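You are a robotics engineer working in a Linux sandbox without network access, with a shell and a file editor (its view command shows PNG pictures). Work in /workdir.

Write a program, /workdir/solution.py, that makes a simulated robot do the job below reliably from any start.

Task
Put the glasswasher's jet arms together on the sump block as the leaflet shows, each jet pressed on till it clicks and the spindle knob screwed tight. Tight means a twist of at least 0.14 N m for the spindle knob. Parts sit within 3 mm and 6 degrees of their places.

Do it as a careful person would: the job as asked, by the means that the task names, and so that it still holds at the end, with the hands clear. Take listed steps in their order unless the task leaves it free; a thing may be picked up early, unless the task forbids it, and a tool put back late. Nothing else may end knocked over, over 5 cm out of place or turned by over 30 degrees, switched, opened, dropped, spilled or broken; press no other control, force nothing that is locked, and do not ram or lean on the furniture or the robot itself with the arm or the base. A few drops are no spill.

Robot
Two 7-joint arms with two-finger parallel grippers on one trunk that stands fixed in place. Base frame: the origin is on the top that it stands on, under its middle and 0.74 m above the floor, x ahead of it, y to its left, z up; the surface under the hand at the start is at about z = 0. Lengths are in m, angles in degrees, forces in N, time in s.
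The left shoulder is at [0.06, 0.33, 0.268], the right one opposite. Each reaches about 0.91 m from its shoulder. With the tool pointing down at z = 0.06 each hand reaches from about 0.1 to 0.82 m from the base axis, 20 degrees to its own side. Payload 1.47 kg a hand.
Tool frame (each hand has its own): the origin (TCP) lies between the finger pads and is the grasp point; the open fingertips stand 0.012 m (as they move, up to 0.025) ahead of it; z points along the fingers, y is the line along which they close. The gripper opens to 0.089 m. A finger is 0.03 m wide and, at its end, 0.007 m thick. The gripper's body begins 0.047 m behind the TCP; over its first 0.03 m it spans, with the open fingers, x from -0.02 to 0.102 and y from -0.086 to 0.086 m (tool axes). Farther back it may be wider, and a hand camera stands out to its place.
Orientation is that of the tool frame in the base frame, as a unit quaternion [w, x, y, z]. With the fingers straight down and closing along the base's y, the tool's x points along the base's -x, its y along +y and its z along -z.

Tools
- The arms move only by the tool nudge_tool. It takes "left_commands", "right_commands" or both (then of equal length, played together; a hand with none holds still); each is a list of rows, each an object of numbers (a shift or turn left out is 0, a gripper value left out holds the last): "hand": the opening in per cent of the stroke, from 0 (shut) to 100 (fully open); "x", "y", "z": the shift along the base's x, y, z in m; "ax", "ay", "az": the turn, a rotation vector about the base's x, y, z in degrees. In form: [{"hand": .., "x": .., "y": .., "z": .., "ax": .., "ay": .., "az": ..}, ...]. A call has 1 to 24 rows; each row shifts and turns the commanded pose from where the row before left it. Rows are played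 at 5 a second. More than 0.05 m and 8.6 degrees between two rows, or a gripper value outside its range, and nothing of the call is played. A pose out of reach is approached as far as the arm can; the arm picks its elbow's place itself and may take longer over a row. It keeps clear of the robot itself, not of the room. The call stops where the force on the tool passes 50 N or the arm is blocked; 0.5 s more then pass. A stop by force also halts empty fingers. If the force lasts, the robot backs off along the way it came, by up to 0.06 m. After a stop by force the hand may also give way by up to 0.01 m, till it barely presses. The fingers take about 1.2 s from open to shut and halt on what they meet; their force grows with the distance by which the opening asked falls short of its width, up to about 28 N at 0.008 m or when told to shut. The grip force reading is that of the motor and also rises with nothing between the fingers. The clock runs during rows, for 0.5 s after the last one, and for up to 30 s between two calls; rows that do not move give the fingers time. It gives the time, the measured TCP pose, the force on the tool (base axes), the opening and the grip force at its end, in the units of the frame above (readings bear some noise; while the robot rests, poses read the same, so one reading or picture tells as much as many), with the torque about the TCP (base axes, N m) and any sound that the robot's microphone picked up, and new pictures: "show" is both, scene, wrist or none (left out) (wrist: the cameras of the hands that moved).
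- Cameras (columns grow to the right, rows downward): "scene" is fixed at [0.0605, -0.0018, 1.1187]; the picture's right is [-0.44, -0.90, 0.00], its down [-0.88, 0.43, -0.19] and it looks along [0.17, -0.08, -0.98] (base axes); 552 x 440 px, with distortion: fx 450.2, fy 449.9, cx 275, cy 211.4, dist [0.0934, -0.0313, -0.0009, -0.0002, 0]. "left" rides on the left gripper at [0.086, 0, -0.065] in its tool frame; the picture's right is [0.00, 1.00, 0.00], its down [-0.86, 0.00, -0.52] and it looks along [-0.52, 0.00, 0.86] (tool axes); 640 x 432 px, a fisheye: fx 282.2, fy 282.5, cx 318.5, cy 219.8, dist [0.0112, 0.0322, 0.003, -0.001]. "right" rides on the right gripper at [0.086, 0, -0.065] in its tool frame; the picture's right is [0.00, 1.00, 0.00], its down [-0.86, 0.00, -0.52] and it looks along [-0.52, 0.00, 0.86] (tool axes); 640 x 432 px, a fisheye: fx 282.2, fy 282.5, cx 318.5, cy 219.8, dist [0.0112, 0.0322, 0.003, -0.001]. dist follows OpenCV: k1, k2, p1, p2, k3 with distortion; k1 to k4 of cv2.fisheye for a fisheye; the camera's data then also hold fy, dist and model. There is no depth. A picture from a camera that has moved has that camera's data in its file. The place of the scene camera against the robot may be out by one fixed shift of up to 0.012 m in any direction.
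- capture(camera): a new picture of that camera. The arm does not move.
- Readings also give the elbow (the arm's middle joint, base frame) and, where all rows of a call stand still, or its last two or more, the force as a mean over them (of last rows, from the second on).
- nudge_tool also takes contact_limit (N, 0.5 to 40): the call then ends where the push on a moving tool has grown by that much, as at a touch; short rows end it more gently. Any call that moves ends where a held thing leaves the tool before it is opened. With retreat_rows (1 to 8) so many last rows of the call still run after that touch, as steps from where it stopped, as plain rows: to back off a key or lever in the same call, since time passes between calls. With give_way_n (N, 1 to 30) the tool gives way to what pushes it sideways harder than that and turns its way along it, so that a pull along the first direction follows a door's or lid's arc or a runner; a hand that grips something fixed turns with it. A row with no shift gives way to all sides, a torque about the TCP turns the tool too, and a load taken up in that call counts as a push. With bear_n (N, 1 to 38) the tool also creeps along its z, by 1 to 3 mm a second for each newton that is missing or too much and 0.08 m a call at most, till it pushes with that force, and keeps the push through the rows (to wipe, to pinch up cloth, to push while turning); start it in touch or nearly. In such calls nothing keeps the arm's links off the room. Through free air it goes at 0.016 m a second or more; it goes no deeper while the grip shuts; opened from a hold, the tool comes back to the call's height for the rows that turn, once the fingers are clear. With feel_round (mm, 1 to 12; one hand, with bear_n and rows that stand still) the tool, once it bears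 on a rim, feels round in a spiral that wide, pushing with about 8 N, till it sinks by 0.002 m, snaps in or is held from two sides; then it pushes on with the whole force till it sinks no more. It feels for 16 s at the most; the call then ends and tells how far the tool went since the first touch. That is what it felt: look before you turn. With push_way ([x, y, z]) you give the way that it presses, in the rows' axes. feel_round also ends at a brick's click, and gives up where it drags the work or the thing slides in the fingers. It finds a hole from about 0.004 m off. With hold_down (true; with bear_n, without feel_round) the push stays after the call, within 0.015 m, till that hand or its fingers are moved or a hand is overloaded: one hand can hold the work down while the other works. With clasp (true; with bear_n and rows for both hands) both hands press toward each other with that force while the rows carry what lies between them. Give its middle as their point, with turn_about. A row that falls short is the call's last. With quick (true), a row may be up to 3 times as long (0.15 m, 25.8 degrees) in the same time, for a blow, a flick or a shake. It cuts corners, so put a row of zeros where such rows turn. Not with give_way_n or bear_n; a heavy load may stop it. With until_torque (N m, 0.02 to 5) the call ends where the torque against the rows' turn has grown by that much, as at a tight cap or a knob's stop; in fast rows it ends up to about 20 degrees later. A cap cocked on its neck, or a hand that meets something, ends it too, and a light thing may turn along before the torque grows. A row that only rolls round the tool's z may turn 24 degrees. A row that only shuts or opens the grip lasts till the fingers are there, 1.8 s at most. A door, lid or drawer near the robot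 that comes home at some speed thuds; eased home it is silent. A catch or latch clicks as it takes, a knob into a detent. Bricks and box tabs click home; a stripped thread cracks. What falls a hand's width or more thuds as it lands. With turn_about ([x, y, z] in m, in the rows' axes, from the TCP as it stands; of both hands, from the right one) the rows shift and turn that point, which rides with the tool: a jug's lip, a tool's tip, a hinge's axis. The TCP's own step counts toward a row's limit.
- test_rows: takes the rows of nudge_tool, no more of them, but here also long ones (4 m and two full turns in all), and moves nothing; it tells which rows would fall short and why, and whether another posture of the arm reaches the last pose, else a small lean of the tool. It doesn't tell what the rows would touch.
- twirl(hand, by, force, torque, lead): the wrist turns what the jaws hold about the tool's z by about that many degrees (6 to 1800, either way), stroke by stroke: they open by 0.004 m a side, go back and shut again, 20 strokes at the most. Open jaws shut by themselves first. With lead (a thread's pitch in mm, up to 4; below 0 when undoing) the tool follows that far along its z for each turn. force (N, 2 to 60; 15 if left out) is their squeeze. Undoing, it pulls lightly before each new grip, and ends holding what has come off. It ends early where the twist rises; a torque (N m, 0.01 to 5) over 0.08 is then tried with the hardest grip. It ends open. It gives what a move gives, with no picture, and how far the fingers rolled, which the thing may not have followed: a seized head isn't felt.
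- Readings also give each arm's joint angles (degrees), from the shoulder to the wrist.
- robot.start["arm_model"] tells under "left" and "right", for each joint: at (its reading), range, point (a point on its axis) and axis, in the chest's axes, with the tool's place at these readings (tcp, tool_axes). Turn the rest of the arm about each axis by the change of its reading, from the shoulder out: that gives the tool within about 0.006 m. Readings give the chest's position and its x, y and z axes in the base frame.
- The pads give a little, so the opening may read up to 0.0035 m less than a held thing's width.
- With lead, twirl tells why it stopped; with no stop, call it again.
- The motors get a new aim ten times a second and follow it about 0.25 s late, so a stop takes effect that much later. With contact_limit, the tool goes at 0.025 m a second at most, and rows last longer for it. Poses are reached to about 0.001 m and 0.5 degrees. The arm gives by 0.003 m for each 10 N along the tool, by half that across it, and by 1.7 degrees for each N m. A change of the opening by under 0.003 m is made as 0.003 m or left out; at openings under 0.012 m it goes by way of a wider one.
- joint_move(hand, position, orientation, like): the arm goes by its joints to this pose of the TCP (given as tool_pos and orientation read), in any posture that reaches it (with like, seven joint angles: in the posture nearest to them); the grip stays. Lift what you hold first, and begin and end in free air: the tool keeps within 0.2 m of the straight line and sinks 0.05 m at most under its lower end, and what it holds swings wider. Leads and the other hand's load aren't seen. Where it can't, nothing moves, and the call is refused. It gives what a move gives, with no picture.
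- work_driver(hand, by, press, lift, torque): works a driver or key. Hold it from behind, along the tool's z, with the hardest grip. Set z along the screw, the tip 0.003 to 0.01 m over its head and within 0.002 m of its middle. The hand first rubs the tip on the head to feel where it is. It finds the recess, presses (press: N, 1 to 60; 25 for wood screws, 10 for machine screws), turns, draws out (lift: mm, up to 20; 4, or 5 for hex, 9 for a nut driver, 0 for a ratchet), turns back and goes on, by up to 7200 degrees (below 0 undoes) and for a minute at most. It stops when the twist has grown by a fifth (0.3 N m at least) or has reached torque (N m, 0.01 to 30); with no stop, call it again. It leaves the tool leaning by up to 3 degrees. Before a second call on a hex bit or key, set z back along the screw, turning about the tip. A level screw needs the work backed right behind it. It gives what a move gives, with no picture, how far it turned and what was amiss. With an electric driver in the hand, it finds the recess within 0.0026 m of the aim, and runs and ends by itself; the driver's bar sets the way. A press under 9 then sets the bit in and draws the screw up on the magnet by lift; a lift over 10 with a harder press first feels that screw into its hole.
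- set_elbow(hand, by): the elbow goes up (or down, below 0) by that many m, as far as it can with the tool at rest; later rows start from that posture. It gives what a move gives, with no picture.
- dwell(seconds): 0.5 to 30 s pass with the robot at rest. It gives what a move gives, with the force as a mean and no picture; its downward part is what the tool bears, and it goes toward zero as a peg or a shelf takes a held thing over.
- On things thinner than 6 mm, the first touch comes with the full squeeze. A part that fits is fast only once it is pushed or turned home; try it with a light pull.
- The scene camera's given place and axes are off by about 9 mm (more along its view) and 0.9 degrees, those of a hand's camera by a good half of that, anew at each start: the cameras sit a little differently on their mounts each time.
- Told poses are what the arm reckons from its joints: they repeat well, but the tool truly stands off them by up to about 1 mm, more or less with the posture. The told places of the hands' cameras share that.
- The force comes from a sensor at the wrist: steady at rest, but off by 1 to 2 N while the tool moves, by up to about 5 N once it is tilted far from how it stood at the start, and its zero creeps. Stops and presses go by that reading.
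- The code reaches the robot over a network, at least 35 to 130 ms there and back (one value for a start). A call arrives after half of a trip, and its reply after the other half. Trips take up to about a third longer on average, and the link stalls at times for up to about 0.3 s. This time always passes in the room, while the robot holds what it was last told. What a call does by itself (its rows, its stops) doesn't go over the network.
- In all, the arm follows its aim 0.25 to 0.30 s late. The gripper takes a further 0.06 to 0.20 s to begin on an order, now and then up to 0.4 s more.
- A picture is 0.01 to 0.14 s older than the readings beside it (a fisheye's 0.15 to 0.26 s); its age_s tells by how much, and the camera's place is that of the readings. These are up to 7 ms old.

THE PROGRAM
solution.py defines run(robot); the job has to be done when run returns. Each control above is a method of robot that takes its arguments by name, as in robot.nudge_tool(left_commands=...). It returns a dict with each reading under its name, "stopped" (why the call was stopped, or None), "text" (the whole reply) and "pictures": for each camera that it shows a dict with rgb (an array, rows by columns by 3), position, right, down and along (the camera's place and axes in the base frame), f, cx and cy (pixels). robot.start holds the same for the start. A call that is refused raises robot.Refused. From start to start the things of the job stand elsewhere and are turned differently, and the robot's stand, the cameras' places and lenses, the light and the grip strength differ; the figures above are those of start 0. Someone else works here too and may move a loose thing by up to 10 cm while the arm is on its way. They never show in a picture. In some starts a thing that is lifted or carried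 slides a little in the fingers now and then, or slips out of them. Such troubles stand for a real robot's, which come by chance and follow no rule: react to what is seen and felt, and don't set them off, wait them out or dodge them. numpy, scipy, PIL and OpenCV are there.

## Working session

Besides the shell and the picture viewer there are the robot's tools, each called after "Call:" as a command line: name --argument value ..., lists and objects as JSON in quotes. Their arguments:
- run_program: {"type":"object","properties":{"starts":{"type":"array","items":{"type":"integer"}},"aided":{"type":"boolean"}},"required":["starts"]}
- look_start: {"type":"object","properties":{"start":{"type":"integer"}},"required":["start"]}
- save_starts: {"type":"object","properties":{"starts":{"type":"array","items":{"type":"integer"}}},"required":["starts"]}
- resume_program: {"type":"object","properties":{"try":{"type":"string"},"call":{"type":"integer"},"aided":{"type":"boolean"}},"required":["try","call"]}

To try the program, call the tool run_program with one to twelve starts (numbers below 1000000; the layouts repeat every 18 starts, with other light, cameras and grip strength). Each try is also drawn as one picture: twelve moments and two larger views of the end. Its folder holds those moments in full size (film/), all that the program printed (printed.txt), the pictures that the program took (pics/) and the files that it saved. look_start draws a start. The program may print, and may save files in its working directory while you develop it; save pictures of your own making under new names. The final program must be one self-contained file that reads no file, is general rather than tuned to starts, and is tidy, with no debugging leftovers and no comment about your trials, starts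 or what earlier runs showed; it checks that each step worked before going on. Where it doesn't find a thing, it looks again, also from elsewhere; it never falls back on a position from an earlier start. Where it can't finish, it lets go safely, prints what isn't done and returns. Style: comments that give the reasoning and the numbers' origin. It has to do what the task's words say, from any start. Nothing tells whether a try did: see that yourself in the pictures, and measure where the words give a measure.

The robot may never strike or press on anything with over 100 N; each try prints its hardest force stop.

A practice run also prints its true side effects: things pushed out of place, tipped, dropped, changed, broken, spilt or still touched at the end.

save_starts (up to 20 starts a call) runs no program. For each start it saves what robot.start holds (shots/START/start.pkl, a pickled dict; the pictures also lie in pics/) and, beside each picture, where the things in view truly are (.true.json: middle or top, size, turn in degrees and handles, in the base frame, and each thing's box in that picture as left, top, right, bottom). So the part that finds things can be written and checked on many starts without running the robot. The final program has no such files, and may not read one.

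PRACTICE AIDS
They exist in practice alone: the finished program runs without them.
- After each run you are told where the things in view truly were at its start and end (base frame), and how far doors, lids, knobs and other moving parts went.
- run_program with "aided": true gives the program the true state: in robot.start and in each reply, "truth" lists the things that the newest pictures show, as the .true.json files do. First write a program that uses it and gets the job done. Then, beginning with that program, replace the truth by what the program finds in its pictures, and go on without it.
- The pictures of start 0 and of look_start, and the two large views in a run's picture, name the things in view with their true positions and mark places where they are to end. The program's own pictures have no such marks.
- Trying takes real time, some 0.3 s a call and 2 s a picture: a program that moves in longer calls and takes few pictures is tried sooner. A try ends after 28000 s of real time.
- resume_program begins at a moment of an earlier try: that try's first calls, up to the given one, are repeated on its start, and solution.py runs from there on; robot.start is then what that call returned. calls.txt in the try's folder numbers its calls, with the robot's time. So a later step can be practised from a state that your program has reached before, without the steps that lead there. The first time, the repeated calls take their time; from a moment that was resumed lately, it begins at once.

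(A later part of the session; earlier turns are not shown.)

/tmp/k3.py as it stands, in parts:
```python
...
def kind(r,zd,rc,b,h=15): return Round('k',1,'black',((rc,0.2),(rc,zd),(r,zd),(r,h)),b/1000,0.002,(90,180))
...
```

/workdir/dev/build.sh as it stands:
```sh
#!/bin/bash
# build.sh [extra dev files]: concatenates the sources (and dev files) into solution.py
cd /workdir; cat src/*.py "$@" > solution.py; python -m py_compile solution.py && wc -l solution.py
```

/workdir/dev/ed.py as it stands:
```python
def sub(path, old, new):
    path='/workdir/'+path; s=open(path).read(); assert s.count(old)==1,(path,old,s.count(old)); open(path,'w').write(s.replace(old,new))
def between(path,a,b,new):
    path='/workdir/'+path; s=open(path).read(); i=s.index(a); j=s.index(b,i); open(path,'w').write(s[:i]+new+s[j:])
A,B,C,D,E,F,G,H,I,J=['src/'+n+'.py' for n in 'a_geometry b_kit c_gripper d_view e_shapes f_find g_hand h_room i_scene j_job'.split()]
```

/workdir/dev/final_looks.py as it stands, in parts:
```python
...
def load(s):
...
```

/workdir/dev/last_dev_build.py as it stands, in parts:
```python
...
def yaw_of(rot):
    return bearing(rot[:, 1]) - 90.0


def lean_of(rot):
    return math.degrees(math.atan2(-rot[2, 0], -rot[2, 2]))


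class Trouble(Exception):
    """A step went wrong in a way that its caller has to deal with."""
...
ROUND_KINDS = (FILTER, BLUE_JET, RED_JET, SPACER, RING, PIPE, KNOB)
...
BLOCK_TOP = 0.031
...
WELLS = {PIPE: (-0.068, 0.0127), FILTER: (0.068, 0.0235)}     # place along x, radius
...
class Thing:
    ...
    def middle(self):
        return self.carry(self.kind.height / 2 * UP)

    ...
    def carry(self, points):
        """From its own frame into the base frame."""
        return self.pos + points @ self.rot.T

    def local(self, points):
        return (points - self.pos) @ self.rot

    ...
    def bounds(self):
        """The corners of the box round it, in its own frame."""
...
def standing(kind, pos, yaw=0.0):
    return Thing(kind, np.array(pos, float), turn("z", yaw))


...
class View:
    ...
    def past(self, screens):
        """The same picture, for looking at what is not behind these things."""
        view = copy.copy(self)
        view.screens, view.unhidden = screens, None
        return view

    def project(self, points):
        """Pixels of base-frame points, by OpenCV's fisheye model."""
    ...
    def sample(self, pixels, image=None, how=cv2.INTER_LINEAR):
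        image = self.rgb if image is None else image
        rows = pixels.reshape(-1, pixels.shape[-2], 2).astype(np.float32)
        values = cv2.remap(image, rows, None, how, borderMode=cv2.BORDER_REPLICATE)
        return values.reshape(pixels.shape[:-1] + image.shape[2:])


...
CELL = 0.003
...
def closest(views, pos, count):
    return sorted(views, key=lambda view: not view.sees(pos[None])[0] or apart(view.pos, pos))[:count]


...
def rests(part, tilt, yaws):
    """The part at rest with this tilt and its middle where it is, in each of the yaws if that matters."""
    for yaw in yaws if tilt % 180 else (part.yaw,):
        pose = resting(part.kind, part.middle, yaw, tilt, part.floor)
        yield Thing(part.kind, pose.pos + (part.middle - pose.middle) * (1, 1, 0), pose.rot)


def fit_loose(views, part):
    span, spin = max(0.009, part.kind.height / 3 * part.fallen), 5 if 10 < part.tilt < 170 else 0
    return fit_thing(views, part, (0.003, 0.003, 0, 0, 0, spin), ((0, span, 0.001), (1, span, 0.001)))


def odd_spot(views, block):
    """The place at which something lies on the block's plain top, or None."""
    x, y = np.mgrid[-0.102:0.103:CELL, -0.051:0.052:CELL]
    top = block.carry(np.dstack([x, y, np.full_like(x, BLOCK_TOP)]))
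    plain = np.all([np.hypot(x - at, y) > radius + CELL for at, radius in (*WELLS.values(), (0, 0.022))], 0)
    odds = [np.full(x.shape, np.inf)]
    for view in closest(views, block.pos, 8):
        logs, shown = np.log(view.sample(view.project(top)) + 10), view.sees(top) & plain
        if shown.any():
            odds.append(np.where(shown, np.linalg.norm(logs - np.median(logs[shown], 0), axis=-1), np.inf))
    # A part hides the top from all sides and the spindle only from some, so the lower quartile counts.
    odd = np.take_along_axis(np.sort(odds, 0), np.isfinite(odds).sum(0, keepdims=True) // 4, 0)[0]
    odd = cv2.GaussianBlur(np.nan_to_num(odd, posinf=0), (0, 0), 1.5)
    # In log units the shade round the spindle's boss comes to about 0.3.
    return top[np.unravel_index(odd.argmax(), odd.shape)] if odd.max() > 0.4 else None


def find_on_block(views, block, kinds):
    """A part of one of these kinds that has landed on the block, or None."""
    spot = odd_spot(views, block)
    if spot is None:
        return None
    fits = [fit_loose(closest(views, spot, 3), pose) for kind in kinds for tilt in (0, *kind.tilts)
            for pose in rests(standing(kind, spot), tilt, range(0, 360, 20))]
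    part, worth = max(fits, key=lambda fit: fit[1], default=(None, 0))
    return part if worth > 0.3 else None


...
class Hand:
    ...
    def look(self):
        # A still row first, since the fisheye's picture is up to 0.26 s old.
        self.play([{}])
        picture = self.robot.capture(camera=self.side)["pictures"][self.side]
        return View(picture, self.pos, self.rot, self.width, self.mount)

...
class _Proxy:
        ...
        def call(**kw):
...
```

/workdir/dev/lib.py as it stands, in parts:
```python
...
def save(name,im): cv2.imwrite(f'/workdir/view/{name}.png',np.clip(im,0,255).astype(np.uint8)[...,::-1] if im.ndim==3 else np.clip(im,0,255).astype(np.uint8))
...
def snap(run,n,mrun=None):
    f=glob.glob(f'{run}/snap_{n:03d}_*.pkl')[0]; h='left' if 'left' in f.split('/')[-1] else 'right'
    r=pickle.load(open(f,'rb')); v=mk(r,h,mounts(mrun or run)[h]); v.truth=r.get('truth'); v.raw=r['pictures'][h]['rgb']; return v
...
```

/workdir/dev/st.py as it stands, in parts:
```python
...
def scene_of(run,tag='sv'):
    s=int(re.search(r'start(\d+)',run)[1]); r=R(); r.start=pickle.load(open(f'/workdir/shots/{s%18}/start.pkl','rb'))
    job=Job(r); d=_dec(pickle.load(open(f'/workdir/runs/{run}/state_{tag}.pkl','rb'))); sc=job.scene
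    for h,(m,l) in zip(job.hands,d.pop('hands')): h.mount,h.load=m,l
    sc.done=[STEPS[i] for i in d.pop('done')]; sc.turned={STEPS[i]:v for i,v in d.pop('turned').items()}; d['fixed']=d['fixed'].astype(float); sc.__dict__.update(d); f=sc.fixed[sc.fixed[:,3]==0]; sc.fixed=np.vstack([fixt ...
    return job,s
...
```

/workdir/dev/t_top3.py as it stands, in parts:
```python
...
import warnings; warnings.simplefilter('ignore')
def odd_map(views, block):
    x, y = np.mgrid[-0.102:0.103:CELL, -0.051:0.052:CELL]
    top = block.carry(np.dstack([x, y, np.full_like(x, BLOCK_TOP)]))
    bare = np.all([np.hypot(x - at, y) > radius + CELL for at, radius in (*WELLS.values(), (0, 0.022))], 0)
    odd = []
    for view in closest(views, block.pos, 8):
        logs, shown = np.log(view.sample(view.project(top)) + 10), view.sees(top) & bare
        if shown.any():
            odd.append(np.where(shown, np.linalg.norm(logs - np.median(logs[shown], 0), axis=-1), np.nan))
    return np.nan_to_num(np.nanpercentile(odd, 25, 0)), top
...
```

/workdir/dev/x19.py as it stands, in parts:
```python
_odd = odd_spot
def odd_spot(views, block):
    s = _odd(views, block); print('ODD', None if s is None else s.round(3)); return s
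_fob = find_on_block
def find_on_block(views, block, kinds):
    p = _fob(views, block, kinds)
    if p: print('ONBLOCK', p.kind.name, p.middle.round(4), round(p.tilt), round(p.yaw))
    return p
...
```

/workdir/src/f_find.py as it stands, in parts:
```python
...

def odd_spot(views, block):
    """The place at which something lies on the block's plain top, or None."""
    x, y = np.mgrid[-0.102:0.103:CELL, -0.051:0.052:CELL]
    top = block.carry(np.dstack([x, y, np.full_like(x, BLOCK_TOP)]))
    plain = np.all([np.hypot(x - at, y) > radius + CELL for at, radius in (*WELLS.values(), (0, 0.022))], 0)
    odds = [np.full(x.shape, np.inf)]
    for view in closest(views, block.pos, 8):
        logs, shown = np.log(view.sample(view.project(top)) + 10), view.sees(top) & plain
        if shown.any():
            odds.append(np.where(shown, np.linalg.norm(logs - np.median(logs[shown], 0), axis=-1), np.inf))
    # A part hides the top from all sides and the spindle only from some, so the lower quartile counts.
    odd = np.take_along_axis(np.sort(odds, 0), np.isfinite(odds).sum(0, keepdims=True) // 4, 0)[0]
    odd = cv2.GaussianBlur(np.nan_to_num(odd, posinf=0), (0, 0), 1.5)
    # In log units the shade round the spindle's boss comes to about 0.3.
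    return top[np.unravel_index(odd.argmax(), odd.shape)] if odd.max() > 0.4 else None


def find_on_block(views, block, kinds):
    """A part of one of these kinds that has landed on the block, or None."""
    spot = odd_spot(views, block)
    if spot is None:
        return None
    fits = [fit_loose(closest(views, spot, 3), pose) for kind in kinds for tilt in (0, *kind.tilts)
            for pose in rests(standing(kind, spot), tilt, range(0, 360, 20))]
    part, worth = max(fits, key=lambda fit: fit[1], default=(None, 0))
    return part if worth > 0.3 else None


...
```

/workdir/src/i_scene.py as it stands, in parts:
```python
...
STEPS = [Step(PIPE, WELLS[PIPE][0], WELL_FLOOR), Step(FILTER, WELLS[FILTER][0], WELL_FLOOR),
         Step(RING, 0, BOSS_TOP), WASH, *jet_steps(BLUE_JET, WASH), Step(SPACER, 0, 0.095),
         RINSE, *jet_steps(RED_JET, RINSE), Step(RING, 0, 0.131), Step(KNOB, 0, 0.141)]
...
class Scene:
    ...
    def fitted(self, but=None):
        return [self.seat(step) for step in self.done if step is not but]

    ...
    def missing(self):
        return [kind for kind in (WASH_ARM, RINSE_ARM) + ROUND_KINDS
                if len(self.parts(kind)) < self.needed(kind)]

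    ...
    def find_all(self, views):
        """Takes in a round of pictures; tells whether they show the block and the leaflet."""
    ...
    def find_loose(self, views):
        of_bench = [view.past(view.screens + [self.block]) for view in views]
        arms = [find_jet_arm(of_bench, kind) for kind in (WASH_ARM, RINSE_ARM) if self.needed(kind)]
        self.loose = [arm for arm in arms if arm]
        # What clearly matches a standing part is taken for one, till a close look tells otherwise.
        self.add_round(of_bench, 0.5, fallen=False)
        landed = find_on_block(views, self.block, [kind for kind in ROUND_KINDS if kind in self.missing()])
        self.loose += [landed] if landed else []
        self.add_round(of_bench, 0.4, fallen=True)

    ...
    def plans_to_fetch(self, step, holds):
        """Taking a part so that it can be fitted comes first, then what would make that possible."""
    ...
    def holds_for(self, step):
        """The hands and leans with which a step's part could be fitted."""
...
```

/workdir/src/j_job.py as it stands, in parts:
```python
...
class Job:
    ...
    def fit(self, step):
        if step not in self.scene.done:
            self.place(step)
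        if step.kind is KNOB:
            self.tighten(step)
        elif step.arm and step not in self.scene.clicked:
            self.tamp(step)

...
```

```bash
cd /workdir; cat dev/st.py; cat > dev/t_top6.py <<'EOF'
exec(open('/workdir/dev/st.py').read())
for run in sys.argv[1:]:
    log=open(f'/workdir/runs/{run}/log.txt').read()
    for m in re.finditer(r'DROPPED (.*?) (-?\d+) (\[.*\])\n(?:.|\n)*?STATE (d\d+) after call (\d+)',log):
        job,_=scene_of(run,m[4]); sc=job.scene; step=STEPS[int(m[4][1:])]
        seg=m[0]; nums=[int(x) for x in re.findall(r'#(\d+) capture',seg)]
        vs=[snap(f'/workdir/runs/{run}',n).past(sc.fitted()) for n in nums]
        spot=odd_spot(vs,sc.block)
        if spot is None: print(run,m[1],'none'); continue
        out={}
        for tilt in (0,*step.kind.tilts):
            out[tilt]=round(float(max(fit_loose(closest(vs,spot,3),p)[1] for p in rests(standing(step.kind,spot),tilt,range(0,360,20)))),2)
        print(run,m[1],m[3][:45],len(vs),out,flush=True)
EOF
(python dev/t_top6.py 071_start0 072_start0 > /tmp/a.txt 2>&1 & python dev/t_top6.py 071_start5 072_start5 > /tmp/b.txt 2>&1; wait); grep -hv "^mount" /tmp/a.txt /tmp/b.txt
```

```text
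exec(open('/workdir/dev/lib.py').read())
src=open('/workdir/dev/wrap.py').read(); import pickle as _pickle
exec(src[src.index('def _enc'):src.index('def save_state')])
class R: pass
def scene_of(run,tag='sv'):
    s=int(re.search(r'start(\d+)',run)[1]); r=R(); r.start=pickle.load(open(f'/workdir/shots/{s%18}/start.pkl','rb'))
    job=Job(r); d=_dec(pickle.load(open(f'/workdir/runs/{run}/state_{tag}.pkl','rb'))); sc=job.scene
    for h,(m,l) in zip(job.hands,d.pop('hands')): h.mount,h.load=m,l
    sc.done=[STEPS[i] for i in d.pop('done')]; sc.turned={STEPS[i]:v for i,v in d.pop('turned').items()}; d['fixed']=d['fixed'].astype(float); sc.__dict__.update(d); f=sc.fixed[sc.fixed[:,3]==0]; sc.fixed=np.vstack([fixtures(job.hands,(f[:,0].max(),f[:,1].min(),f[:,1].max())),surface(sc.leaflet)]); sc.parked={h:parking(h,sc.fixed) for h in job.hands}
    return job,s
np.set_printoptions(suppress=True,linewidth=200)
def after(run,pat,k=0):
    L=open(run+'/log.txt').read().split('\n'); i=[j for j,l in enumerate(L) if re.match(pat,l)][k]
    j=next(j for j in range(i,len(L)) if L[j].startswith('SURVEY'))
    return [int(x.split()[0][1:]) for x in L[i:j] if ' capture ' in x]
071_start0 overflow pipe [([0.349, -0.077, 0.044], 90)] 9 {0: 0.25, 90: 0.59}
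071_start0 filter [([0.332, -0.23, 0.047], 117)] 9 {0: 0.28, 86: 0.43, 180: 0.32}
072_start0 overflow pipe [([0.366, -0.066, 0.044], 91)] 9 {0: 0.37, 90: 0.68}
072_start0 filter [([0.289, -0.113, 0.057], 0)] 9 {0: 0.28, 86: 0.37, 180: 0.34}
072_start0 blue jet [([0.281, -0.08, 0.041], 0)] 9 {0: 0.87, 90: 0.72, 133: 0.65, 180: 0.58}
072_start0 blue jet [([0.281, -0.093, 0.041], 0)] 9 {0: 0.85, 90: 0.66, 133: 0.65, 180: 0.52}
072_start0 spindle knob [([0.36, -0.114, 0.04], 0)] 9 {0: 0.31, 90: 0.37, 180: 0.23}
071_start5 overflow pipe [([0.361, -0.254, 0.058], 0)] 9 {0: 0.55, 90: 0.37}
071_start5 slip ring [([0.291, -0.092, 0.037], 0)] 9 {0: 0.49, 90: 0.43}
071_start5 blue jet [([0.234, -0.146, 0.009], 0), ([0.282, -0.096 9 {0: 0.57, 90: 0.56, 133: 0.55, 180: 0.54}
071_start5 blue jet [([0.366, -0.091, 0.041], 0)] 9 {0: 0.71, 90: 0.63, 133: 0.61, 180: 0.55}
071_start5 blue jet [([0.287, -0.086, 0.041], 0)] 9 {0: 0.48, 90: 0.53, 133: 0.56, 180: 0.45}
072_start5 overflow pipe [([0.334, -0.119, 0.044], 91)] 9 {0: 0.23, 90: 0.52}
072_start5 filter [([0.365, -0.125, 0.057], 0)] 9 {0: 0.61, 86: 0.41, 180: 0.41}
072_start5 blue jet [([0.376, -0.117, 0.041], 88), ([0.418, -0.03 9 {0: 0.58, 90: 0.62, 133: 0.58, 180: 0.42}
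072_start5 blue jet [([0.281, -0.099, 0.041], 0)] 9 {0: 0.56, 90: 0.57, 133: 0.61, 180: 0.5}
072_start5 spacer [] 9 {0: 0.37, 90: 0.51}
072_start5 red jet [([0.28, -0.078, 0.041], 0)] 9 {0: 0.62, 90: 0.52, 122: 0.57, 180: 0.58}
```

```bash
cd /workdir; cat > dev/t_top7.py <<'EOF'
exec(open('/workdir/dev/st.py').read())
src=open('/workdir/src/f_find.py').read(); a=src.index('def odd_spot'); b=src.index('def find_on_block')
exec(src[a:b].replace('def odd_spot','def odd_map').replace("    return top[np.unravel_index(odd.argmax(), odd.shape)] if odd.max() > 0.4 else None","    return odd, top"))
tiles=[]
def show(name,vs,sc):
    o,top=odd_map(vs,sc.block); c=np.unravel_index(o.argmax(),o.shape)
    print(len(tiles),name,len(sc.done),round(float(o.max()),2),sc.block.local(top[c])[:2].round(3),flush=True)
    tiles.append(cv2.resize(np.pad(o.T,1,constant_values=1),None,fx=3,fy=3,interpolation=cv2.INTER_NEAREST)*255)
for run in ('071_start0','072_start0','071_start5','072_start5'):
    log=open(f'/workdir/runs/{run}/log.txt').read()
    for m in re.finditer(r'DROPPED (.*?) (-?\d+) (\[.*\])\n(?:.|\n)*?STATE (d\d+) after call (\d+)',log):
        job,_=scene_of(run,m[4]); sc=job.scene
        nums=[int(x) for x in re.findall(r'#(\d+) capture',m[0])]
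        show(run+' '+m[1],[snap(f'/workdir/runs/{run}',n).past(sc.fitted()) for n in nums],sc)
print('bare tops')
for f in sorted(glob.glob('/workdir/runs/0[3-6]*/log.txt')):
    run=f.split('/')[-2]; log=open(f).read()
    for m in list(re.finditer(r'STATE (\d+) after call(?:(?!STATE).|\n)*?Trouble((?:(?!STATE|Trouble).|\n)*?)SURVEY',log))[:2]:
        nums=[int(x) for x in re.findall(r'#(\d+) capture',m[2])]
        if len(nums)<8 or 'mount left' not in log: continue
        try:
            job,_=scene_of(run,m[1]); sc=job.scene
            show(run,[snap(f'/workdir/runs/{run}',n).past(sc.fitted()) for n in nums],sc)
        except Exception as e: print(run,'err',repr(e)[:60])
tiles+= [tiles[0]*0]*(-len(tiles)%6)
save('ends',np.vstack([np.hstack(tiles[i:i+6]) for i in range(0,len(tiles),6)]))
EOF
timeout 500 python dev/t_top7.py 2>&1 | grep -v "^mount"
```

```text
0 071_start0 overflow pipe 0 1.04 [-0.078  0.027]
1 071_start0 filter 1 0.47 [0.054 0.039]
2 072_start0 overflow pipe 0 1.13 [-0.093  0.051]
3 072_start0 filter 1 1.1 [-0.06  -0.021]
4 072_start0 blue jet 8 0.78 [-0.087 -0.042]
5 072_start0 blue jet 9 0.9 [-0.075 -0.042]
6 072_start0 spindle knob 15 1.0 [-0.057  0.021]
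7 071_start5 overflow pipe 0 1.63 [0.087 0.036]
8 071_start5 slip ring 2 0.79 [-0.078 -0.042]
9 071_start5 blue jet 4 0.76 [-0.072 -0.042]
10 071_start5 blue jet 6 0.71 [-0.078  0.042]
11 071_start5 blue jet 9 0.77 [-0.081 -0.036]
12 072_start5 overflow pipe 0 1.24 [-0.036  0.021]
13 072_start5 filter 1 0.64 [-0.039  0.042]
14 072_start5 blue jet 8 0.73 [-0.051  0.051]
15 072_start5 blue jet 9 0.77 [-0.069 -0.042]
16 072_start5 spacer 10 0.64 [0.036 0.009]
17 072_start5 red jet 13 0.97 [-0.087 -0.051]
bare tops
18 030_start69 1 0.22 [0.015 0.024]
19 030_start69 15 0.74 [0.036 0.009]
20 030_start70 3 0.66 [0.033 0.006]
21 030_start70 11 0.7 [0.036 0.009]
22 030_start72 3 0.61 [0.033 0.006]
23 030_start73 1 0.27 [0.015 0.024]
24 030_start74 3 0.72 [0.033 0.006]
25 030_start76 3 0.57 [0.036 0.006]
26 030_start76 15 0.85 [0.102 0.006]
27 030_start78 3 0.59 [0.036 0.006]
28 030_start78 13 0.8 [0.102 0.006]
29 030_start79 16 0.81 [0.033 0.009]
30 030_start82 4 0.58 [ 0.03  -0.009]
31 030_start82 6 0.56 [ 0.03  -0.009]
32 030_start85 13 0.98 [ 0.033 -0.006]
33 030_start89 15 1.08 [ 0.102 -0.003]
34 032_start100 2 0.45 [ 0.033 -0.012]
35 032_start100 4 0.92 [ 0.024 -0.018]
36 032_start101 2 0.48 [0.033 0.   ]
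37 032_start101 11 0.79 [0.033 0.009]
38 032_start102 1 0.27 [0.012 0.027]
39 032_start105 1 0.2 [0.003 0.03 ]
40 032_start106 6 0.7 [0.102 0.012]
41 032_start95 1 0.18 [-0.003  0.03 ]
42 032_start95 13 0.68 [0.036 0.009]
43 032_start98 3 0.65 [0.033 0.006]
44 036_start115 1 0.22 [0.015 0.024]
45 036_start116 2 0.48 [0.033 0.   ]
46 036_start116 3 0.68 [0.033 0.006]
47 036_start117 1 0.21 [0.015 0.024]
48 036_start118 4 0.92 [0.102 0.003]
49 036_start121 3 0.4 [ 0.024 -0.018]
50 036_start121 11 0.99 [ 0.033 -0.009]
51 050_start142 2 0.5 [ 0.033 -0.003]
52 050_start142 11 0.89 [-0.042  0.006]
53 050_start147 1 0.27 [0.006 0.03 ]
54 050_start147 13 0.63 [0.033 0.009]
55 050_start148 3 0.6 [0.036 0.006]
56 050_start148 5 0.79 [0.102 0.003]
57 050_start150 1 0.23 [-0.03   0.003]
58 050_start150 3 0.6 [0.036 0.006]
59 057_start151 11 0.76 [0.036 0.009]
60 057_start158 6 0.74 [0.033 0.009]
61 057_start158 12 0.7 [0.033 0.009]
62 060_start158 5 0.81 [0.036 0.009]
63 060_start158 6 0.76 [0.033 0.009]
64 061_start170 3 0.66 [0.033 0.006]
65 061_start172 4 0.92 [0.102 0.003]
66 061_start173 6 0.89 [0.036 0.009]
67 061_start175 11 1.18 [ 0.033 -0.009]
68 061_start175 15 1.08 [ 0.033 -0.009]
69 061_start177 1 0.2 [0.012 0.027]
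70 061_start186 2 0.42 [ 0.036 -0.003]
```

View /workdir/view/ends.png

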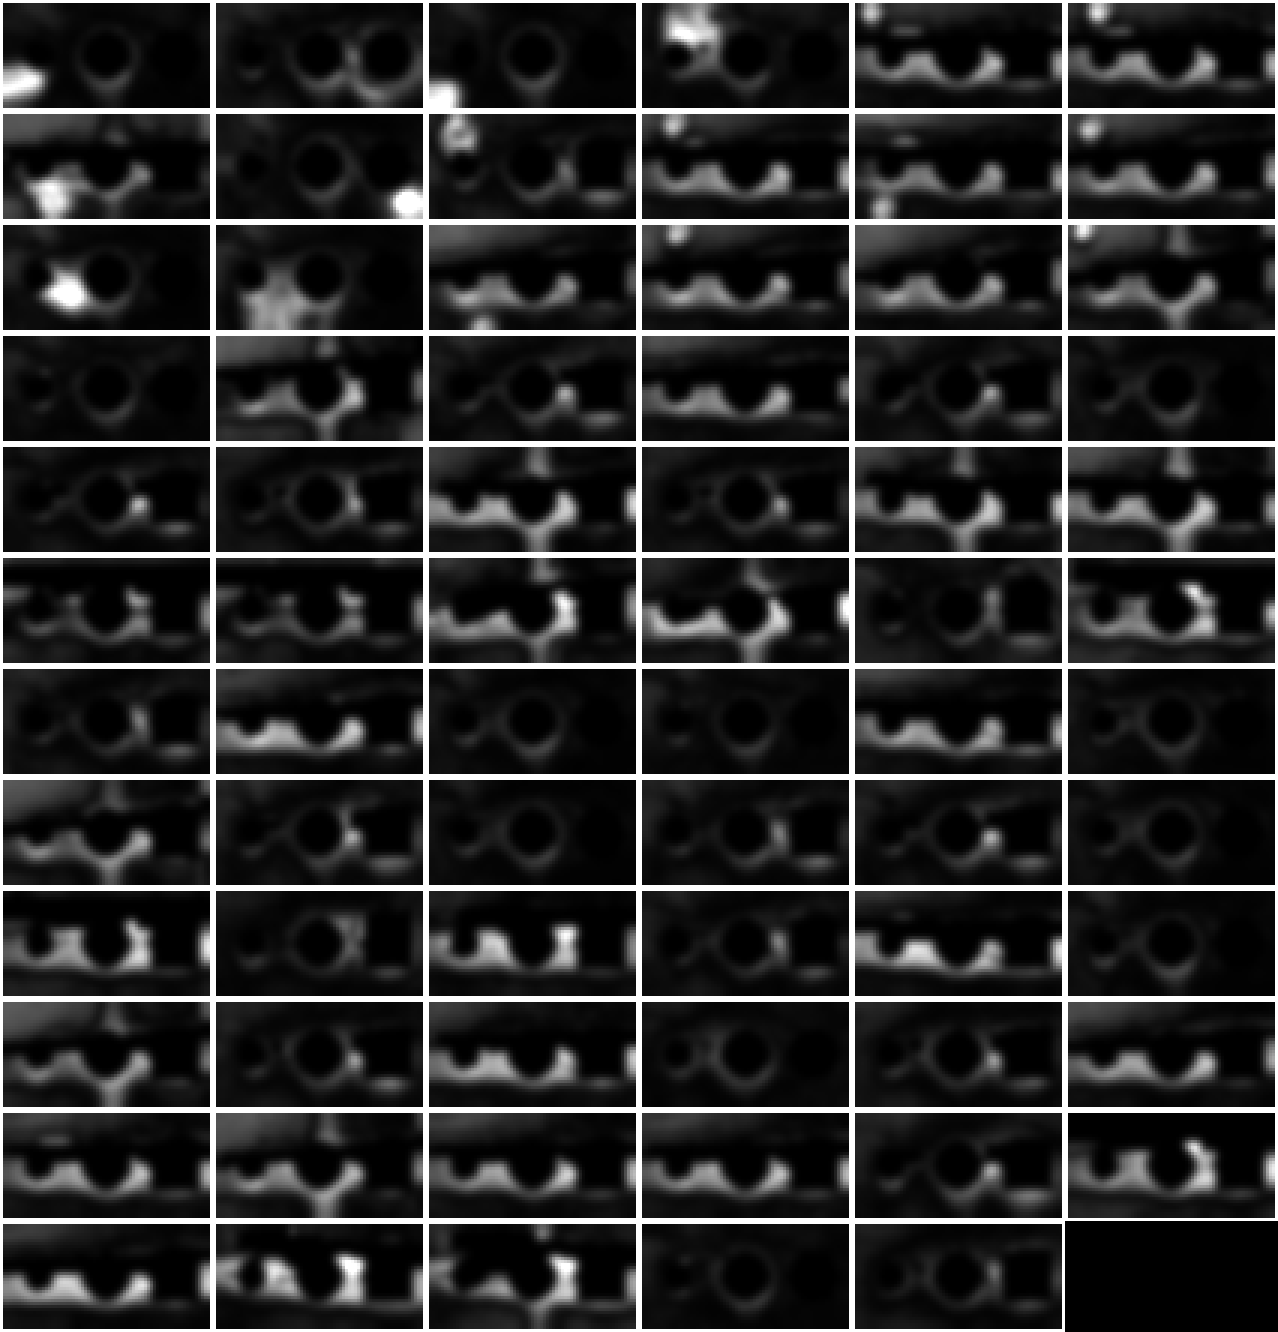

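```bash
cd /workdir; cat > dev/t_top8.py <<'EOF'
exec(open('/workdir/dev/st.py').read())
import os
cases=[]
for run in ('071_start0','072_start0','071_start5','072_start5'):
    log=open(f'/workdir/runs/{run}/log.txt').read()
    for m in re.finditer(r'DROPPED (.*?) (-?\d+) (\[.*\])\n(?:.|\n)*?STATE (d\d+) after call (\d+)',log):
        cases.append((run,m[4],[int(x) for x in re.findall(r'#(\d+) capture',m[0])],m[1] if m[3]!='[]' else None))
for f in sorted(glob.glob('/workdir/runs/0[3-6]*/log.txt')):
    run=f.split('/')[-2]; log=open(f).read()
    for m in list(re.finditer(r'STATE (\d+) after call(?:(?!STATE).|\n)*?Trouble((?:(?!STATE|Trouble).|\n)*?)SURVEY',log))[:2]:
        nums=[int(x) for x in re.findall(r'#(\d+) capture',m[2])]
        if len(nums)>=8 and 'mount left' in log: cases.append((run,m[1],nums,None))
out=[]
for run,tag,nums,what in cases:
    job,_=scene_of(run,tag); sc=job.scene; block=sc.block
    views=[snap(f'/workdir/runs/{run}',n).past(sc.fitted()) for n in nums]
    x, y = np.mgrid[-0.102:0.103:CELL, -0.051:0.052:CELL]
    top = block.carry(np.dstack([x, y, np.full_like(x, BLOCK_TOP)]))
    data=[(np.log(v.sample(v.project(top))+10),v.sees(top)) for v in closest(views,block.pos,8)]
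    gap=np.full(x.shape,1.0)
    for t in sc.fitted():
        gap=np.minimum(gap,np.linalg.norm(np.maximum(np.abs(t.local(top)[...,:2])-t.bounds()[1][:2],0),axis=-1))
    out.append((run,len(sc.done),what,data,gap))
pickle.dump(out,open('/workdir/dev/odd.pkl','wb'))
EOF
timeout 550 python dev/t_top8.py 2>&1 | grep -v "^mount"
cat > dev/t_top9.py <<'EOF'
exec(open('/workdir/dev/lib.py').read())
D=pickle.load(open('/workdir/dev/odd.pkl','rb'))
x, y = np.mgrid[-0.102:0.103:CELL, -0.051:0.052:CELL]
plain0 = np.all([np.hypot(x - at, y) > radius + CELL for at, radius in (*WELLS.values(), (0, 0.022))], 0)
def odd_of(data,gap,margin,dark):
    plain=plain0&(gap>margin); odds=[np.full(x.shape,np.inf)]
    for logs,sees in data:
        shown=sees&plain
        if shown.any():
            d=logs-np.median(logs[shown],0); m=d.mean(-1)
            val=np.linalg.norm(d,axis=-1) if dark is None else np.ptp(d,axis=-1)+np.maximum(m,-dark*m)
            odds.append(np.where(shown,val,np.inf))
    odd=np.take_along_axis(np.sort(odds,0),np.isfinite(odds).sum(0,keepdims=True)//4,0)[0]
    return cv2.GaussianBlur(np.nan_to_num(odd,posinf=0),(0,0),1.5)
for margin in (0.006,0.010,0.014):
  for dark in (None,1.0,0.6):
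    r=[(odd_of(d,g,margin,dark).max(),what,run,n) for run,n,what,d,g in D]
    print(margin,dark,'true',[f'{v:.2f}{w[:2]}' for v,w,_,_ in sorted(r,key=lambda e:e[0]) if w][:8],'false',[f'{v:.2f}/{n}' for v,w,_,n in sorted(r,key=lambda e:-e[0]) if not w][:6])
EOF
python dev/t_top9.py
```

```text
0.006 None true ['0.47fi', '0.65fi', '0.75bl', '0.77bl', '0.78bl', '0.78sl', '0.79bl', '0.79bl'] false ['0.68/3', '0.64/3', '0.63/3', '0.62/3', '0.61/3', '0.60/3']
0.006 1.0 true ['0.30fi', '0.50fi', '0.54sl', '0.64ov', '0.65fi', '0.68sp', '0.70ov', '0.77ov'] false ['0.41/3', '0.39/3', '0.38/3', '0.38/3', '0.37/3', '0.36/3']
0.006 0.6 true ['0.21fi', '0.35fi', '0.40ov', '0.42sp', '0.42fi', '0.44ov', '0.48ov', '0.53sl'] false ['0.25/3', '0.24/3', '0.24/3', '0.24/3', '0.23/3', '0.23/3']
0.01 None true ['0.48fi', '0.65fi', '0.75bl', '0.77sl', '0.77bl', '0.78bl', '0.80bl', '0.80bl'] false ['0.55/3', '0.53/3', '0.50/3', '0.50/3', '0.50/3', '0.43/3']
0.01 1.0 true ['0.30fi', '0.50fi', '0.53sl', '0.64ov', '0.65fi', '0.68sp', '0.70ov', '0.77ov'] false ['0.34/3', '0.32/3', '0.31/3', '0.30/3', '0.30/3', '0.26/3']
0.01 0.6 true ['0.21fi', '0.35fi', '0.40ov', '0.42sp', '0.43fi', '0.44ov', '0.48ov', '0.52sl'] false ['0.21/3', '0.20/10', '0.20/3', '0.20/3', '0.19/3', '0.18/3']
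0.014 None true ['0.48fi', '0.65fi', '0.76bl', '0.77sl', '0.78bl', '0.79bl', '0.79bl', '0.81bl'] false ['0.32/10', '0.29/11', '0.27/1', '0.27/1', '0.27/2', '0.27/1']
0.014 1.0 true ['0.30fi', '0.51fi', '0.53sl', '0.64ov', '0.65fi', '0.66sp', '0.70ov', '0.77ov'] false ['0.20/10', '0.18/11', '0.17/1', '0.17/13', '0.16/1', '0.16/13']
0.014 0.6 true ['0.21fi', '0.36fi', '0.40ov', '0.41sp', '0.42fi', '0.44ov', '0.48ov', '0.52sl'] false ['0.20/10', '0.18/11', '0.17/13', '0.16/13', '0.16/15', '0.16/12']
```

```bash
cd /workdir; python - <<'EOF'
exec(open('/workdir/dev/ed.py').read())
sub(F,'''def odd_spot(views, block):''','''def odd_spot(views, block, fitted):''')
sub(F,'''    odds = [np.full(x.shape, np.inf)]
''','''    # Fitted parts shade it to about 14 mm round them, where no hand could come down anyway.
    for part in fitted:
        beyond = np.maximum(np.abs(part.local(top)) - part.bounds()[1], 0)
        plain &= np.hypot(beyond[..., 0], beyond[..., 1]) > 0.014
    odds = [np.full(x.shape, np.inf)]
''')
sub(F,'''    # In log units the shade round the spindle's boss comes to about 0.3.
    return top[np.unravel_index(odd.argmax(), odd.shape)] if odd.max() > 0.4 else None
''','''    # In log units a part stands out by 0.6 or more, the shade of the spindle's boss by about 0.3.
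    return top[np.unravel_index(odd.argmax(), odd.shape)] if odd.max() > 0.45 else None
''')
sub(F,'''def find_on_block(views, block, kinds):''','''def find_on_block(views, block, fitted, kinds):''')
sub(F,'''    spot = odd_spot(views, block)
''','''    spot = odd_spot(views, block, fitted)
''')
sub(F,'''    part, worth = max(fits, key=lambda fit: fit[1], default=(None, 0))
    return part if worth > 0.3 else None
''','''    # In doubt it is taken to stand, which leaves a hand the most ways to come for a close look.
    part, worth = max(fits, key=lambda fit: fit[1] - 0.1 * fit[0].fallen, default=(None, 0))
    return part if worth > 0.25 else None
''')
sub(I,'''        landed = find_on_block(views, self.block, [kind for kind in ROUND_KINDS if kind in self.missing()])
''','''        landed = find_on_block(views, self.block, self.fitted(),
                               [kind for kind in ROUND_KINDS if kind in self.missing()])
''')
s=open('/workdir/dev/x19.py').read()
s=s.replace("def odd_spot(views, block):\n    s = _odd(views, block)","def odd_spot(*a):\n    s = _odd(*a)").replace("def find_on_block(views, block, kinds):\n    p = _fob(views, block, kinds)","def find_on_block(*a):\n    p = _fob(*a)")
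open('/workdir/dev/x19.py','w').write(s)
EOF
cat > dev/t_top10.py <<'EOF'
exec(open('/workdir/dev/st.py').read())
for run in sys.argv[1:]:
    log=open(f'/workdir/runs/{run}/log.txt').read()
    for m in re.finditer(r'DROPPED (.*?) (-?\d+) (\[.*\])\n(?:.|\n)*?STATE (d\d+) after call (\d+)',log):
        job,_=scene_of(run,m[4]); sc=job.scene; step=STEPS[int(m[4][1:])]
        vs=[snap(f'/workdir/runs/{run}',int(x)) for x in re.findall(r'#(\d+) capture',m[0])]
        sc.find_all(vs); on=[p for p in sc.loose if p.floor]
        plan=None
        if on:
            sc.loose=[p for p in sc.loose if p.kind is not step.kind or p is on[0]]
            holds=sc.holds_for(step)
            for part,ways,landing in sc.plans_to_fetch(step,holds):
                w=next(iter(ways),None)
                if w: plan=(w.hand.side,round(yaw_of(w.rot)),round(lean_of(w.rot)),landing,round(w.room*1e3,1)); break
        print(run,m[1],m[3][:30],'->',[(p.kind.name,p.middle.round(3).tolist(),round(p.tilt)) for p in on],'holds',len(holds),'plan',plan,'missing',[k.name for k in sc.missing()],flush=True)
EOF
(python dev/t_top10.py 071_start0 072_start0 > /tmp/a.txt 2>&1 & python dev/t_top10.py 071_start5 072_start5 > /tmp/b.txt 2>&1; wait); grep -hv "^mount" /tmp/a.txt /tmp/b.txt
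```

```text
071_start0 overflow pipe [([0.349, -0.077, 0.044], 90)] -> [('overflow pipe', [0.35, -0.076, 0.043], 90)] holds 6 plan ('left', -105, 15, -60, np.float64(8.2)) missing []
071_start0 filter [([0.332, -0.23, 0.047], 117)] -> [('filter', [0.349, -0.221, 0.055], 86)] holds 4 plan ('left', 40, 15, -60, np.float64(2.8)) missing []
072_start0 overflow pipe [([0.366, -0.066, 0.044], 91)] -> [('overflow pipe', [0.368, -0.065, 0.043], 90)] holds 10 plan ('left', -100, 15, -60, 12.0) missing []
072_start0 filter [([0.289, -0.113, 0.057], 0)] -> [('filter', [0.293, -0.114, 0.056], 180)] holds 10 plan ('right', 0, 8, 8, np.float64(6.4)) missing []
072_start0 blue jet [([0.281, -0.08, 0.041], 0)] -> [('blue jet', [0.282, -0.079, 0.04], 0)] holds 9 plan ('right', 0, 0, None, np.float64(5.7)) missing ['blue jet']
072_start0 blue jet [([0.281, -0.093, 0.041], 0)] -> [('blue jet', [0.282, -0.093, 0.04], 0)] holds 10 plan ('left', 0, 0, None, np.float64(5.9)) missing []
072_start0 spindle knob [([0.36, -0.114, 0.04], 0)] -> [('spindle knob', [0.362, -0.113, 0.038], 0)] holds 10 plan None missing []
071_start5 overflow pipe [([0.361, -0.254, 0.058], 0)] -> [('overflow pipe', [0.362, -0.255, 0.057], 0)] holds 10 plan ('right', -170, 0, None, 12.0) missing []
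071_start5 slip ring [([0.291, -0.092, 0.037], 0)] -> [('slip ring', [0.293, -0.093, 0.035], 0)] holds 10 plan ('right', -30, 0, None, np.float64(6.2)) missing ['slip ring']
071_start5 blue jet [([0.234, -0.146, 0.009], 0),  -> [('blue jet', [0.284, -0.097, 0.04], 0)] holds 10 plan ('right', 0, 0, None, np.float64(6.3)) missing ['blue jet']
071_start5 blue jet [([0.366, -0.091, 0.041], 0)] -> [('blue jet', [0.368, -0.091, 0.04], 0)] holds 10 plan ('right', -170, 0, None, np.float64(6.3)) missing ['blue jet']
071_start5 blue jet [([0.287, -0.086, 0.041], 0)] -> [('blue jet', [0.289, -0.086, 0.04], 0)] holds 10 plan ('left', -10, 0, None, np.float64(2.0)) missing []
072_start5 overflow pipe [([0.334, -0.119, 0.044], 91)] -> [('overflow pipe', [0.334, -0.119, 0.043], 90)] holds 10 plan ('right', -60, 8, 8, np.float64(2.0)) missing []
072_start5 filter [([0.365, -0.125, 0.057], 0)] -> [('filter', [0.365, -0.126, 0.056], 0)] holds 10 plan ('right', -170, 0, None, np.float64(8.4)) missing []
072_start5 blue jet [([0.376, -0.117, 0.041], 88), -> [('blue jet', [0.375, -0.117, 0.04], 0)] holds 10 plan ('right', -180, 0, None, np.float64(6.0)) missing ['blue jet']
072_start5 blue jet [([0.281, -0.099, 0.041], 0)] -> [('blue jet', [0.281, -0.1, 0.04], 0)] holds 10 plan ('left', 0, 0, None, np.float64(6.3)) missing []
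072_start5 spacer [] -> [] holds 10 plan None missing []
072_start5 red jet [([0.28, -0.078, 0.041], 0)] -> [('red jet', [0.279, -0.078, 0.04], 0)] holds 9 plan ('right', -20, 0, None, np.float64(6.2)) missing []
```

```bash
cd /workdir; dev/build.sh; awk 'length>110' solution.py; python -m pyflakes solution.py 2>/dev/null | head; diff dev/final_v5.py solution.py; cp solution.py dev/final_v6.py
```

```text
2395 solution.py
181a182,186
>     @property
>     def floor(self):
>         """What a loose part lies on: one that has slipped may have landed on the block."""
>         return BLOCK_TOP if self.middle[2] > BLOCK_TOP else 0.0
> 
209c214
< def resting(kind, pos, yaw, tilt):
---
> def resting(kind, pos, yaw, tilt, floor=0.0):
214c219
<     return Thing(kind, vec(pos[:2], foot), turn("z", yaw) @ turn(axis, tilt))
---
>     return Thing(kind, vec(pos[:2], floor + foot), turn("z", yaw) @ turn(axis, tilt))
913c918
<         pose = resting(part.kind, part.middle, yaw, tilt)
---
>         pose = resting(part.kind, part.middle, yaw, tilt, part.floor)
917c922
< def fit_loose(view, part):
---
> def fit_loose(views, part):
919c924,957
<     return fit_thing([view], part, (0.003, 0.003, 0, 0, 0, spin), ((0, span, 0.001), (1, span, 0.001)))
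---
>     return fit_thing(views, part, (0.003, 0.003, 0, 0, 0, spin), ((0, span, 0.001), (1, span, 0.001)))
> 
> 
> def odd_spot(views, block, fitted):
>     """The place at which something lies on the block's plain top, or None."""
>     x, y = np.mgrid[-0.102:0.103:CELL, -0.051:0.052:CELL]
>     top = block.carry(np.dstack([x, y, np.full_like(x, BLOCK_TOP)]))
>     plain = np.all([np.hypot(x - at, y) > radius + CELL for at, radius in (*WELLS.values(), (0, 0.022))], 0)
>     # Fitted parts shade it to about 14 mm round them, where no hand could come down anyway.
>     for part in fitted:
>         beyond = np.maximum(np.abs(part.local(top)) - part.bounds()[1], 0)
>         plain &= np.hypot(beyond[..., 0], beyond[..., 1]) > 0.014
>     odds = [np.full(x.shape, np.inf)]
>     for view in closest(views, block.pos, 8):
>         logs, shown = np.log(view.sample(view.project(top)) + 10), view.sees(top) & plain
>         if shown.any():
>             odds.append(np.where(shown, np.linalg.norm(logs - np.median(logs[shown], 0), axis=-1), np.inf))
>     # A part hides the top from all sides and the spindle only from some, so the lower quartile counts.
>     odd = np.take_along_axis(np.sort(odds, 0), np.isfinite(odds).sum(0, keepdims=True) // 4, 0)[0]
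>     odd = cv2.GaussianBlur(np.nan_to_num(odd, posinf=0), (0, 0), 1.5)
>     # In log units a part stands out by 0.6 or more, the shade of the spindle's boss by about 0.3.
>     return top[np.unravel_index(odd.argmax(), odd.shape)] if odd.max() > 0.45 else None
> 
> 
> def find_on_block(views, block, fitted, kinds):
>     """A part of one of these kinds that has landed on the block, or None."""
>     spot = odd_spot(views, block, fitted)
>     if spot is None:
>         return None
>     fits = [fit_loose(closest(views, spot, 3), pose) for kind in kinds for tilt in (0, *kind.tilts)
>             for pose in rests(standing(kind, spot), tilt, range(0, 360, 20))]
>     # In doubt it is taken to stand, which leaves a hand the most ways to come for a close look.
>     part, worth = max(fits, key=lambda fit: fit[1] - 0.1 * fit[0].fallen, default=(None, 0))
>     return part if worth > 0.25 else None
964c1002
<               if apart(pose.middle, part.middle) < part.kind.height]
---
>               if apart(pose.middle, part.middle) < part.kind.height and not part.floor]
966c1004
<         seen, worth = fit_loose(view, pose)
---
>         seen, worth = fit_loose([view], pose)
975c1013
<     seen, worth = fit_loose(view, part)
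---
>     seen, worth = fit_loose([view], part)
990,991c1028,1030
<     # Black parts merge with their shadows, and of the filter only the collar has a colour.
<     outline = None if part.kind in (PIPE, KNOB, FILTER) else patch_outline(view, part)
---
>     # Black parts merge with their shadows, a ring with the block, and only the filter's collar is yellow.
>     merges = part.kind in (PIPE, KNOB, FILTER) or (part.kind is RING and part.floor)
>     outline = None if merges else patch_outline(view, part)
1420a1460,1473
> # A part is looked at with the fingertips this high, where nothing can touch them even if it has moved.
> LOOKING_HEIGHT = 0.07
> 
> 
> def in_sight(part, poses, obstacles):
>     """Those poses on the way to which nothing taller than a loose part hides this one from the camera."""
>     tall = obstacles[obstacles[:, 2] > 0.055, :3] - part.middle
>     for pos, rot, penalty in poses:
>         sight = pos + LOOKING_HEIGHT * way_out(rot) + rot @ CAMERA_PLACE - part.middle
>         along = np.clip(tall @ sight / (sight @ sight), 0, 1)
>         if np.linalg.norm(tall - np.outer(along, sight), axis=1).min() > 0.011:
>             yield pos, rot, penalty
> 
> 
1429c1482,1483
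<     low, cover = (0.0015, part.middle[2]) if part.fallen else (part.pos[2] + part.kind.grip, 0.006)
---
>     low = part.floor + 0.0015 if part.fallen else part.pos[2] + part.kind.grip
>     cover = part.middle[2] - part.floor if part.fallen else 0.006
1431c1485
<     low = np.interp(stretch, (0.5, 1), (low, max(low - 0.0015, 0.0005)))
---
>     low = np.interp(stretch, (0.5, 1), (low, max(low - 0.0015, part.floor + 0.0005)))
1565a1620
>         self.stopovers = []     # where parts have been set down during the present step
1609c1664,1667
<         things = [self.block] + [thing for thing in self.loose if thing is not part]
---
>         # For a part that lies on the block, the fingertips have to come close to its top.
>         sunk = 0.004 if part and part.floor else 0
>         things = [Thing("block", self.block.pos - sunk * UP, self.block.rot)]
>         things += [thing for thing in self.loose if thing is not part]
1626c1684
<         self.find_loose([view.past([block] + self.fitted()) for view in views])
---
>         self.find_loose(views)
1630c1688,1689
<         arms = [find_jet_arm(views, kind) for kind in (WASH_ARM, RINSE_ARM) if self.needed(kind)]
---
>         of_bench = [view.past(view.screens + [self.block]) for view in views]
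>         arms = [find_jet_arm(of_bench, kind) for kind in (WASH_ARM, RINSE_ARM) if self.needed(kind)]
1631a1691,1699
>         # What clearly matches a standing part is taken for one, till a close look tells otherwise.
>         self.add_round(of_bench, 0.5, fallen=False)
>         landed = find_on_block(views, self.block, self.fitted(),
>                                [kind for kind in ROUND_KINDS if kind in self.missing()])
>         self.loose += [landed] if landed else []
>         self.add_round(of_bench, 0.4, fallen=True)
> 
>     def add_round(self, views, least, fallen):
>         """Looks on the bench for the turned parts that are still missing."""
1634,1642c1702,1707
<         # What clearly matches a standing part is taken for one, till a close look tells otherwise.
<         for least, fallen in ((0.5, False), (0.4, True)):
<             rated = [pair for kind in ROUND_KINDS if kind in self.missing()
<                      for pair in find_round(views, kind, (0,) + kind.tilts * fallen, taken, least)]
<             # The pipe and the knob are both black, so the best matches of all kinds choose first.
<             for _, part in sorted(rated, key=lambda pair: -pair[0]):
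<                 if (part.kind in self.missing()
<                         and not any(covers(other, part.middle) for other in self.loose)):
<                     self.loose.append(part)
---
>         rated = [pair for kind in ROUND_KINDS if kind in self.missing()
>                  for pair in find_round(views, kind, (0,) + kind.tilts * fallen, taken, least)]
>         # The pipe and the knob are both black, so the best matches of all kinds choose first.
>         for _, part in sorted(rated, key=lambda pair: -pair[0]):
>             if part.kind in self.missing() and not any(covers(other, part.middle) for other in self.loose):
>                 self.loose.append(part)
1658c1723,1724
<             yield from approaches(hand, poses, girth(part, *poses[0][:2]) + 2 * gap, obstacles)
---
>             yield from approaches(hand, in_sight(spot, poses, obstacles),
>                                   girth(part, *poses[0][:2]) + 2 * gap, obstacles)
1682,1683c1748,1750
<             ways = approaches(hand, [(*righting_pose(part, lean), 0)], 2 * (part.kind.radius + gap),
<                               self.obstacles(hand, part))
---
>             obstacles = self.obstacles(hand, part)
>             poses = in_sight(part, [(*righting_pose(part, lean), 0)], obstacles)
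>             ways = approaches(hand, poses, 2 * (part.kind.radius + gap), obstacles)
1760a1828,1829
>         # Where the robot has refused the next grip, the part must not come back to the same place.
>         effort += sum(0.3 * (np.linalg.norm(places - used, axis=1) < 0.07) for used in self.stopovers)
1970,1971c2039
<         # With the fingertips 7 cm up nothing on the bench can touch them, even if it has moved.
<         hand.move(way.back(0.07 - grip), way.rot)
---
>         hand.move(way.back(LOOKING_HEIGHT - grip), way.rot)
1987c2055
<         rise = surface(part)[:, 2].max() + 0.005 - grip
---
>         rise = surface(part)[:, 2].max() - part.floor + 0.005 - grip
2018c2086,2088
<         self.scene.loose.append(settled(self.let_go(hand)))
---
>         part = settled(self.let_go(hand))
>         self.scene.loose.append(part)
>         self.scene.stopovers.append(part.pos)
2293a2364
>         self.scene.stopovers = []
```

```bash
cd /workdir; cmp solution.py dev/final_v6.py && echo same; wc -l solution.py; python3 -m py_compile solution.py && echo ok; grep -n "truth\|open(\|imwrite" solution.py | head; ls runs | tail -5
```

```text
same
2395 solution.py
ok
070_start219
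071_start0
071_start5
072_start0
072_start5
```

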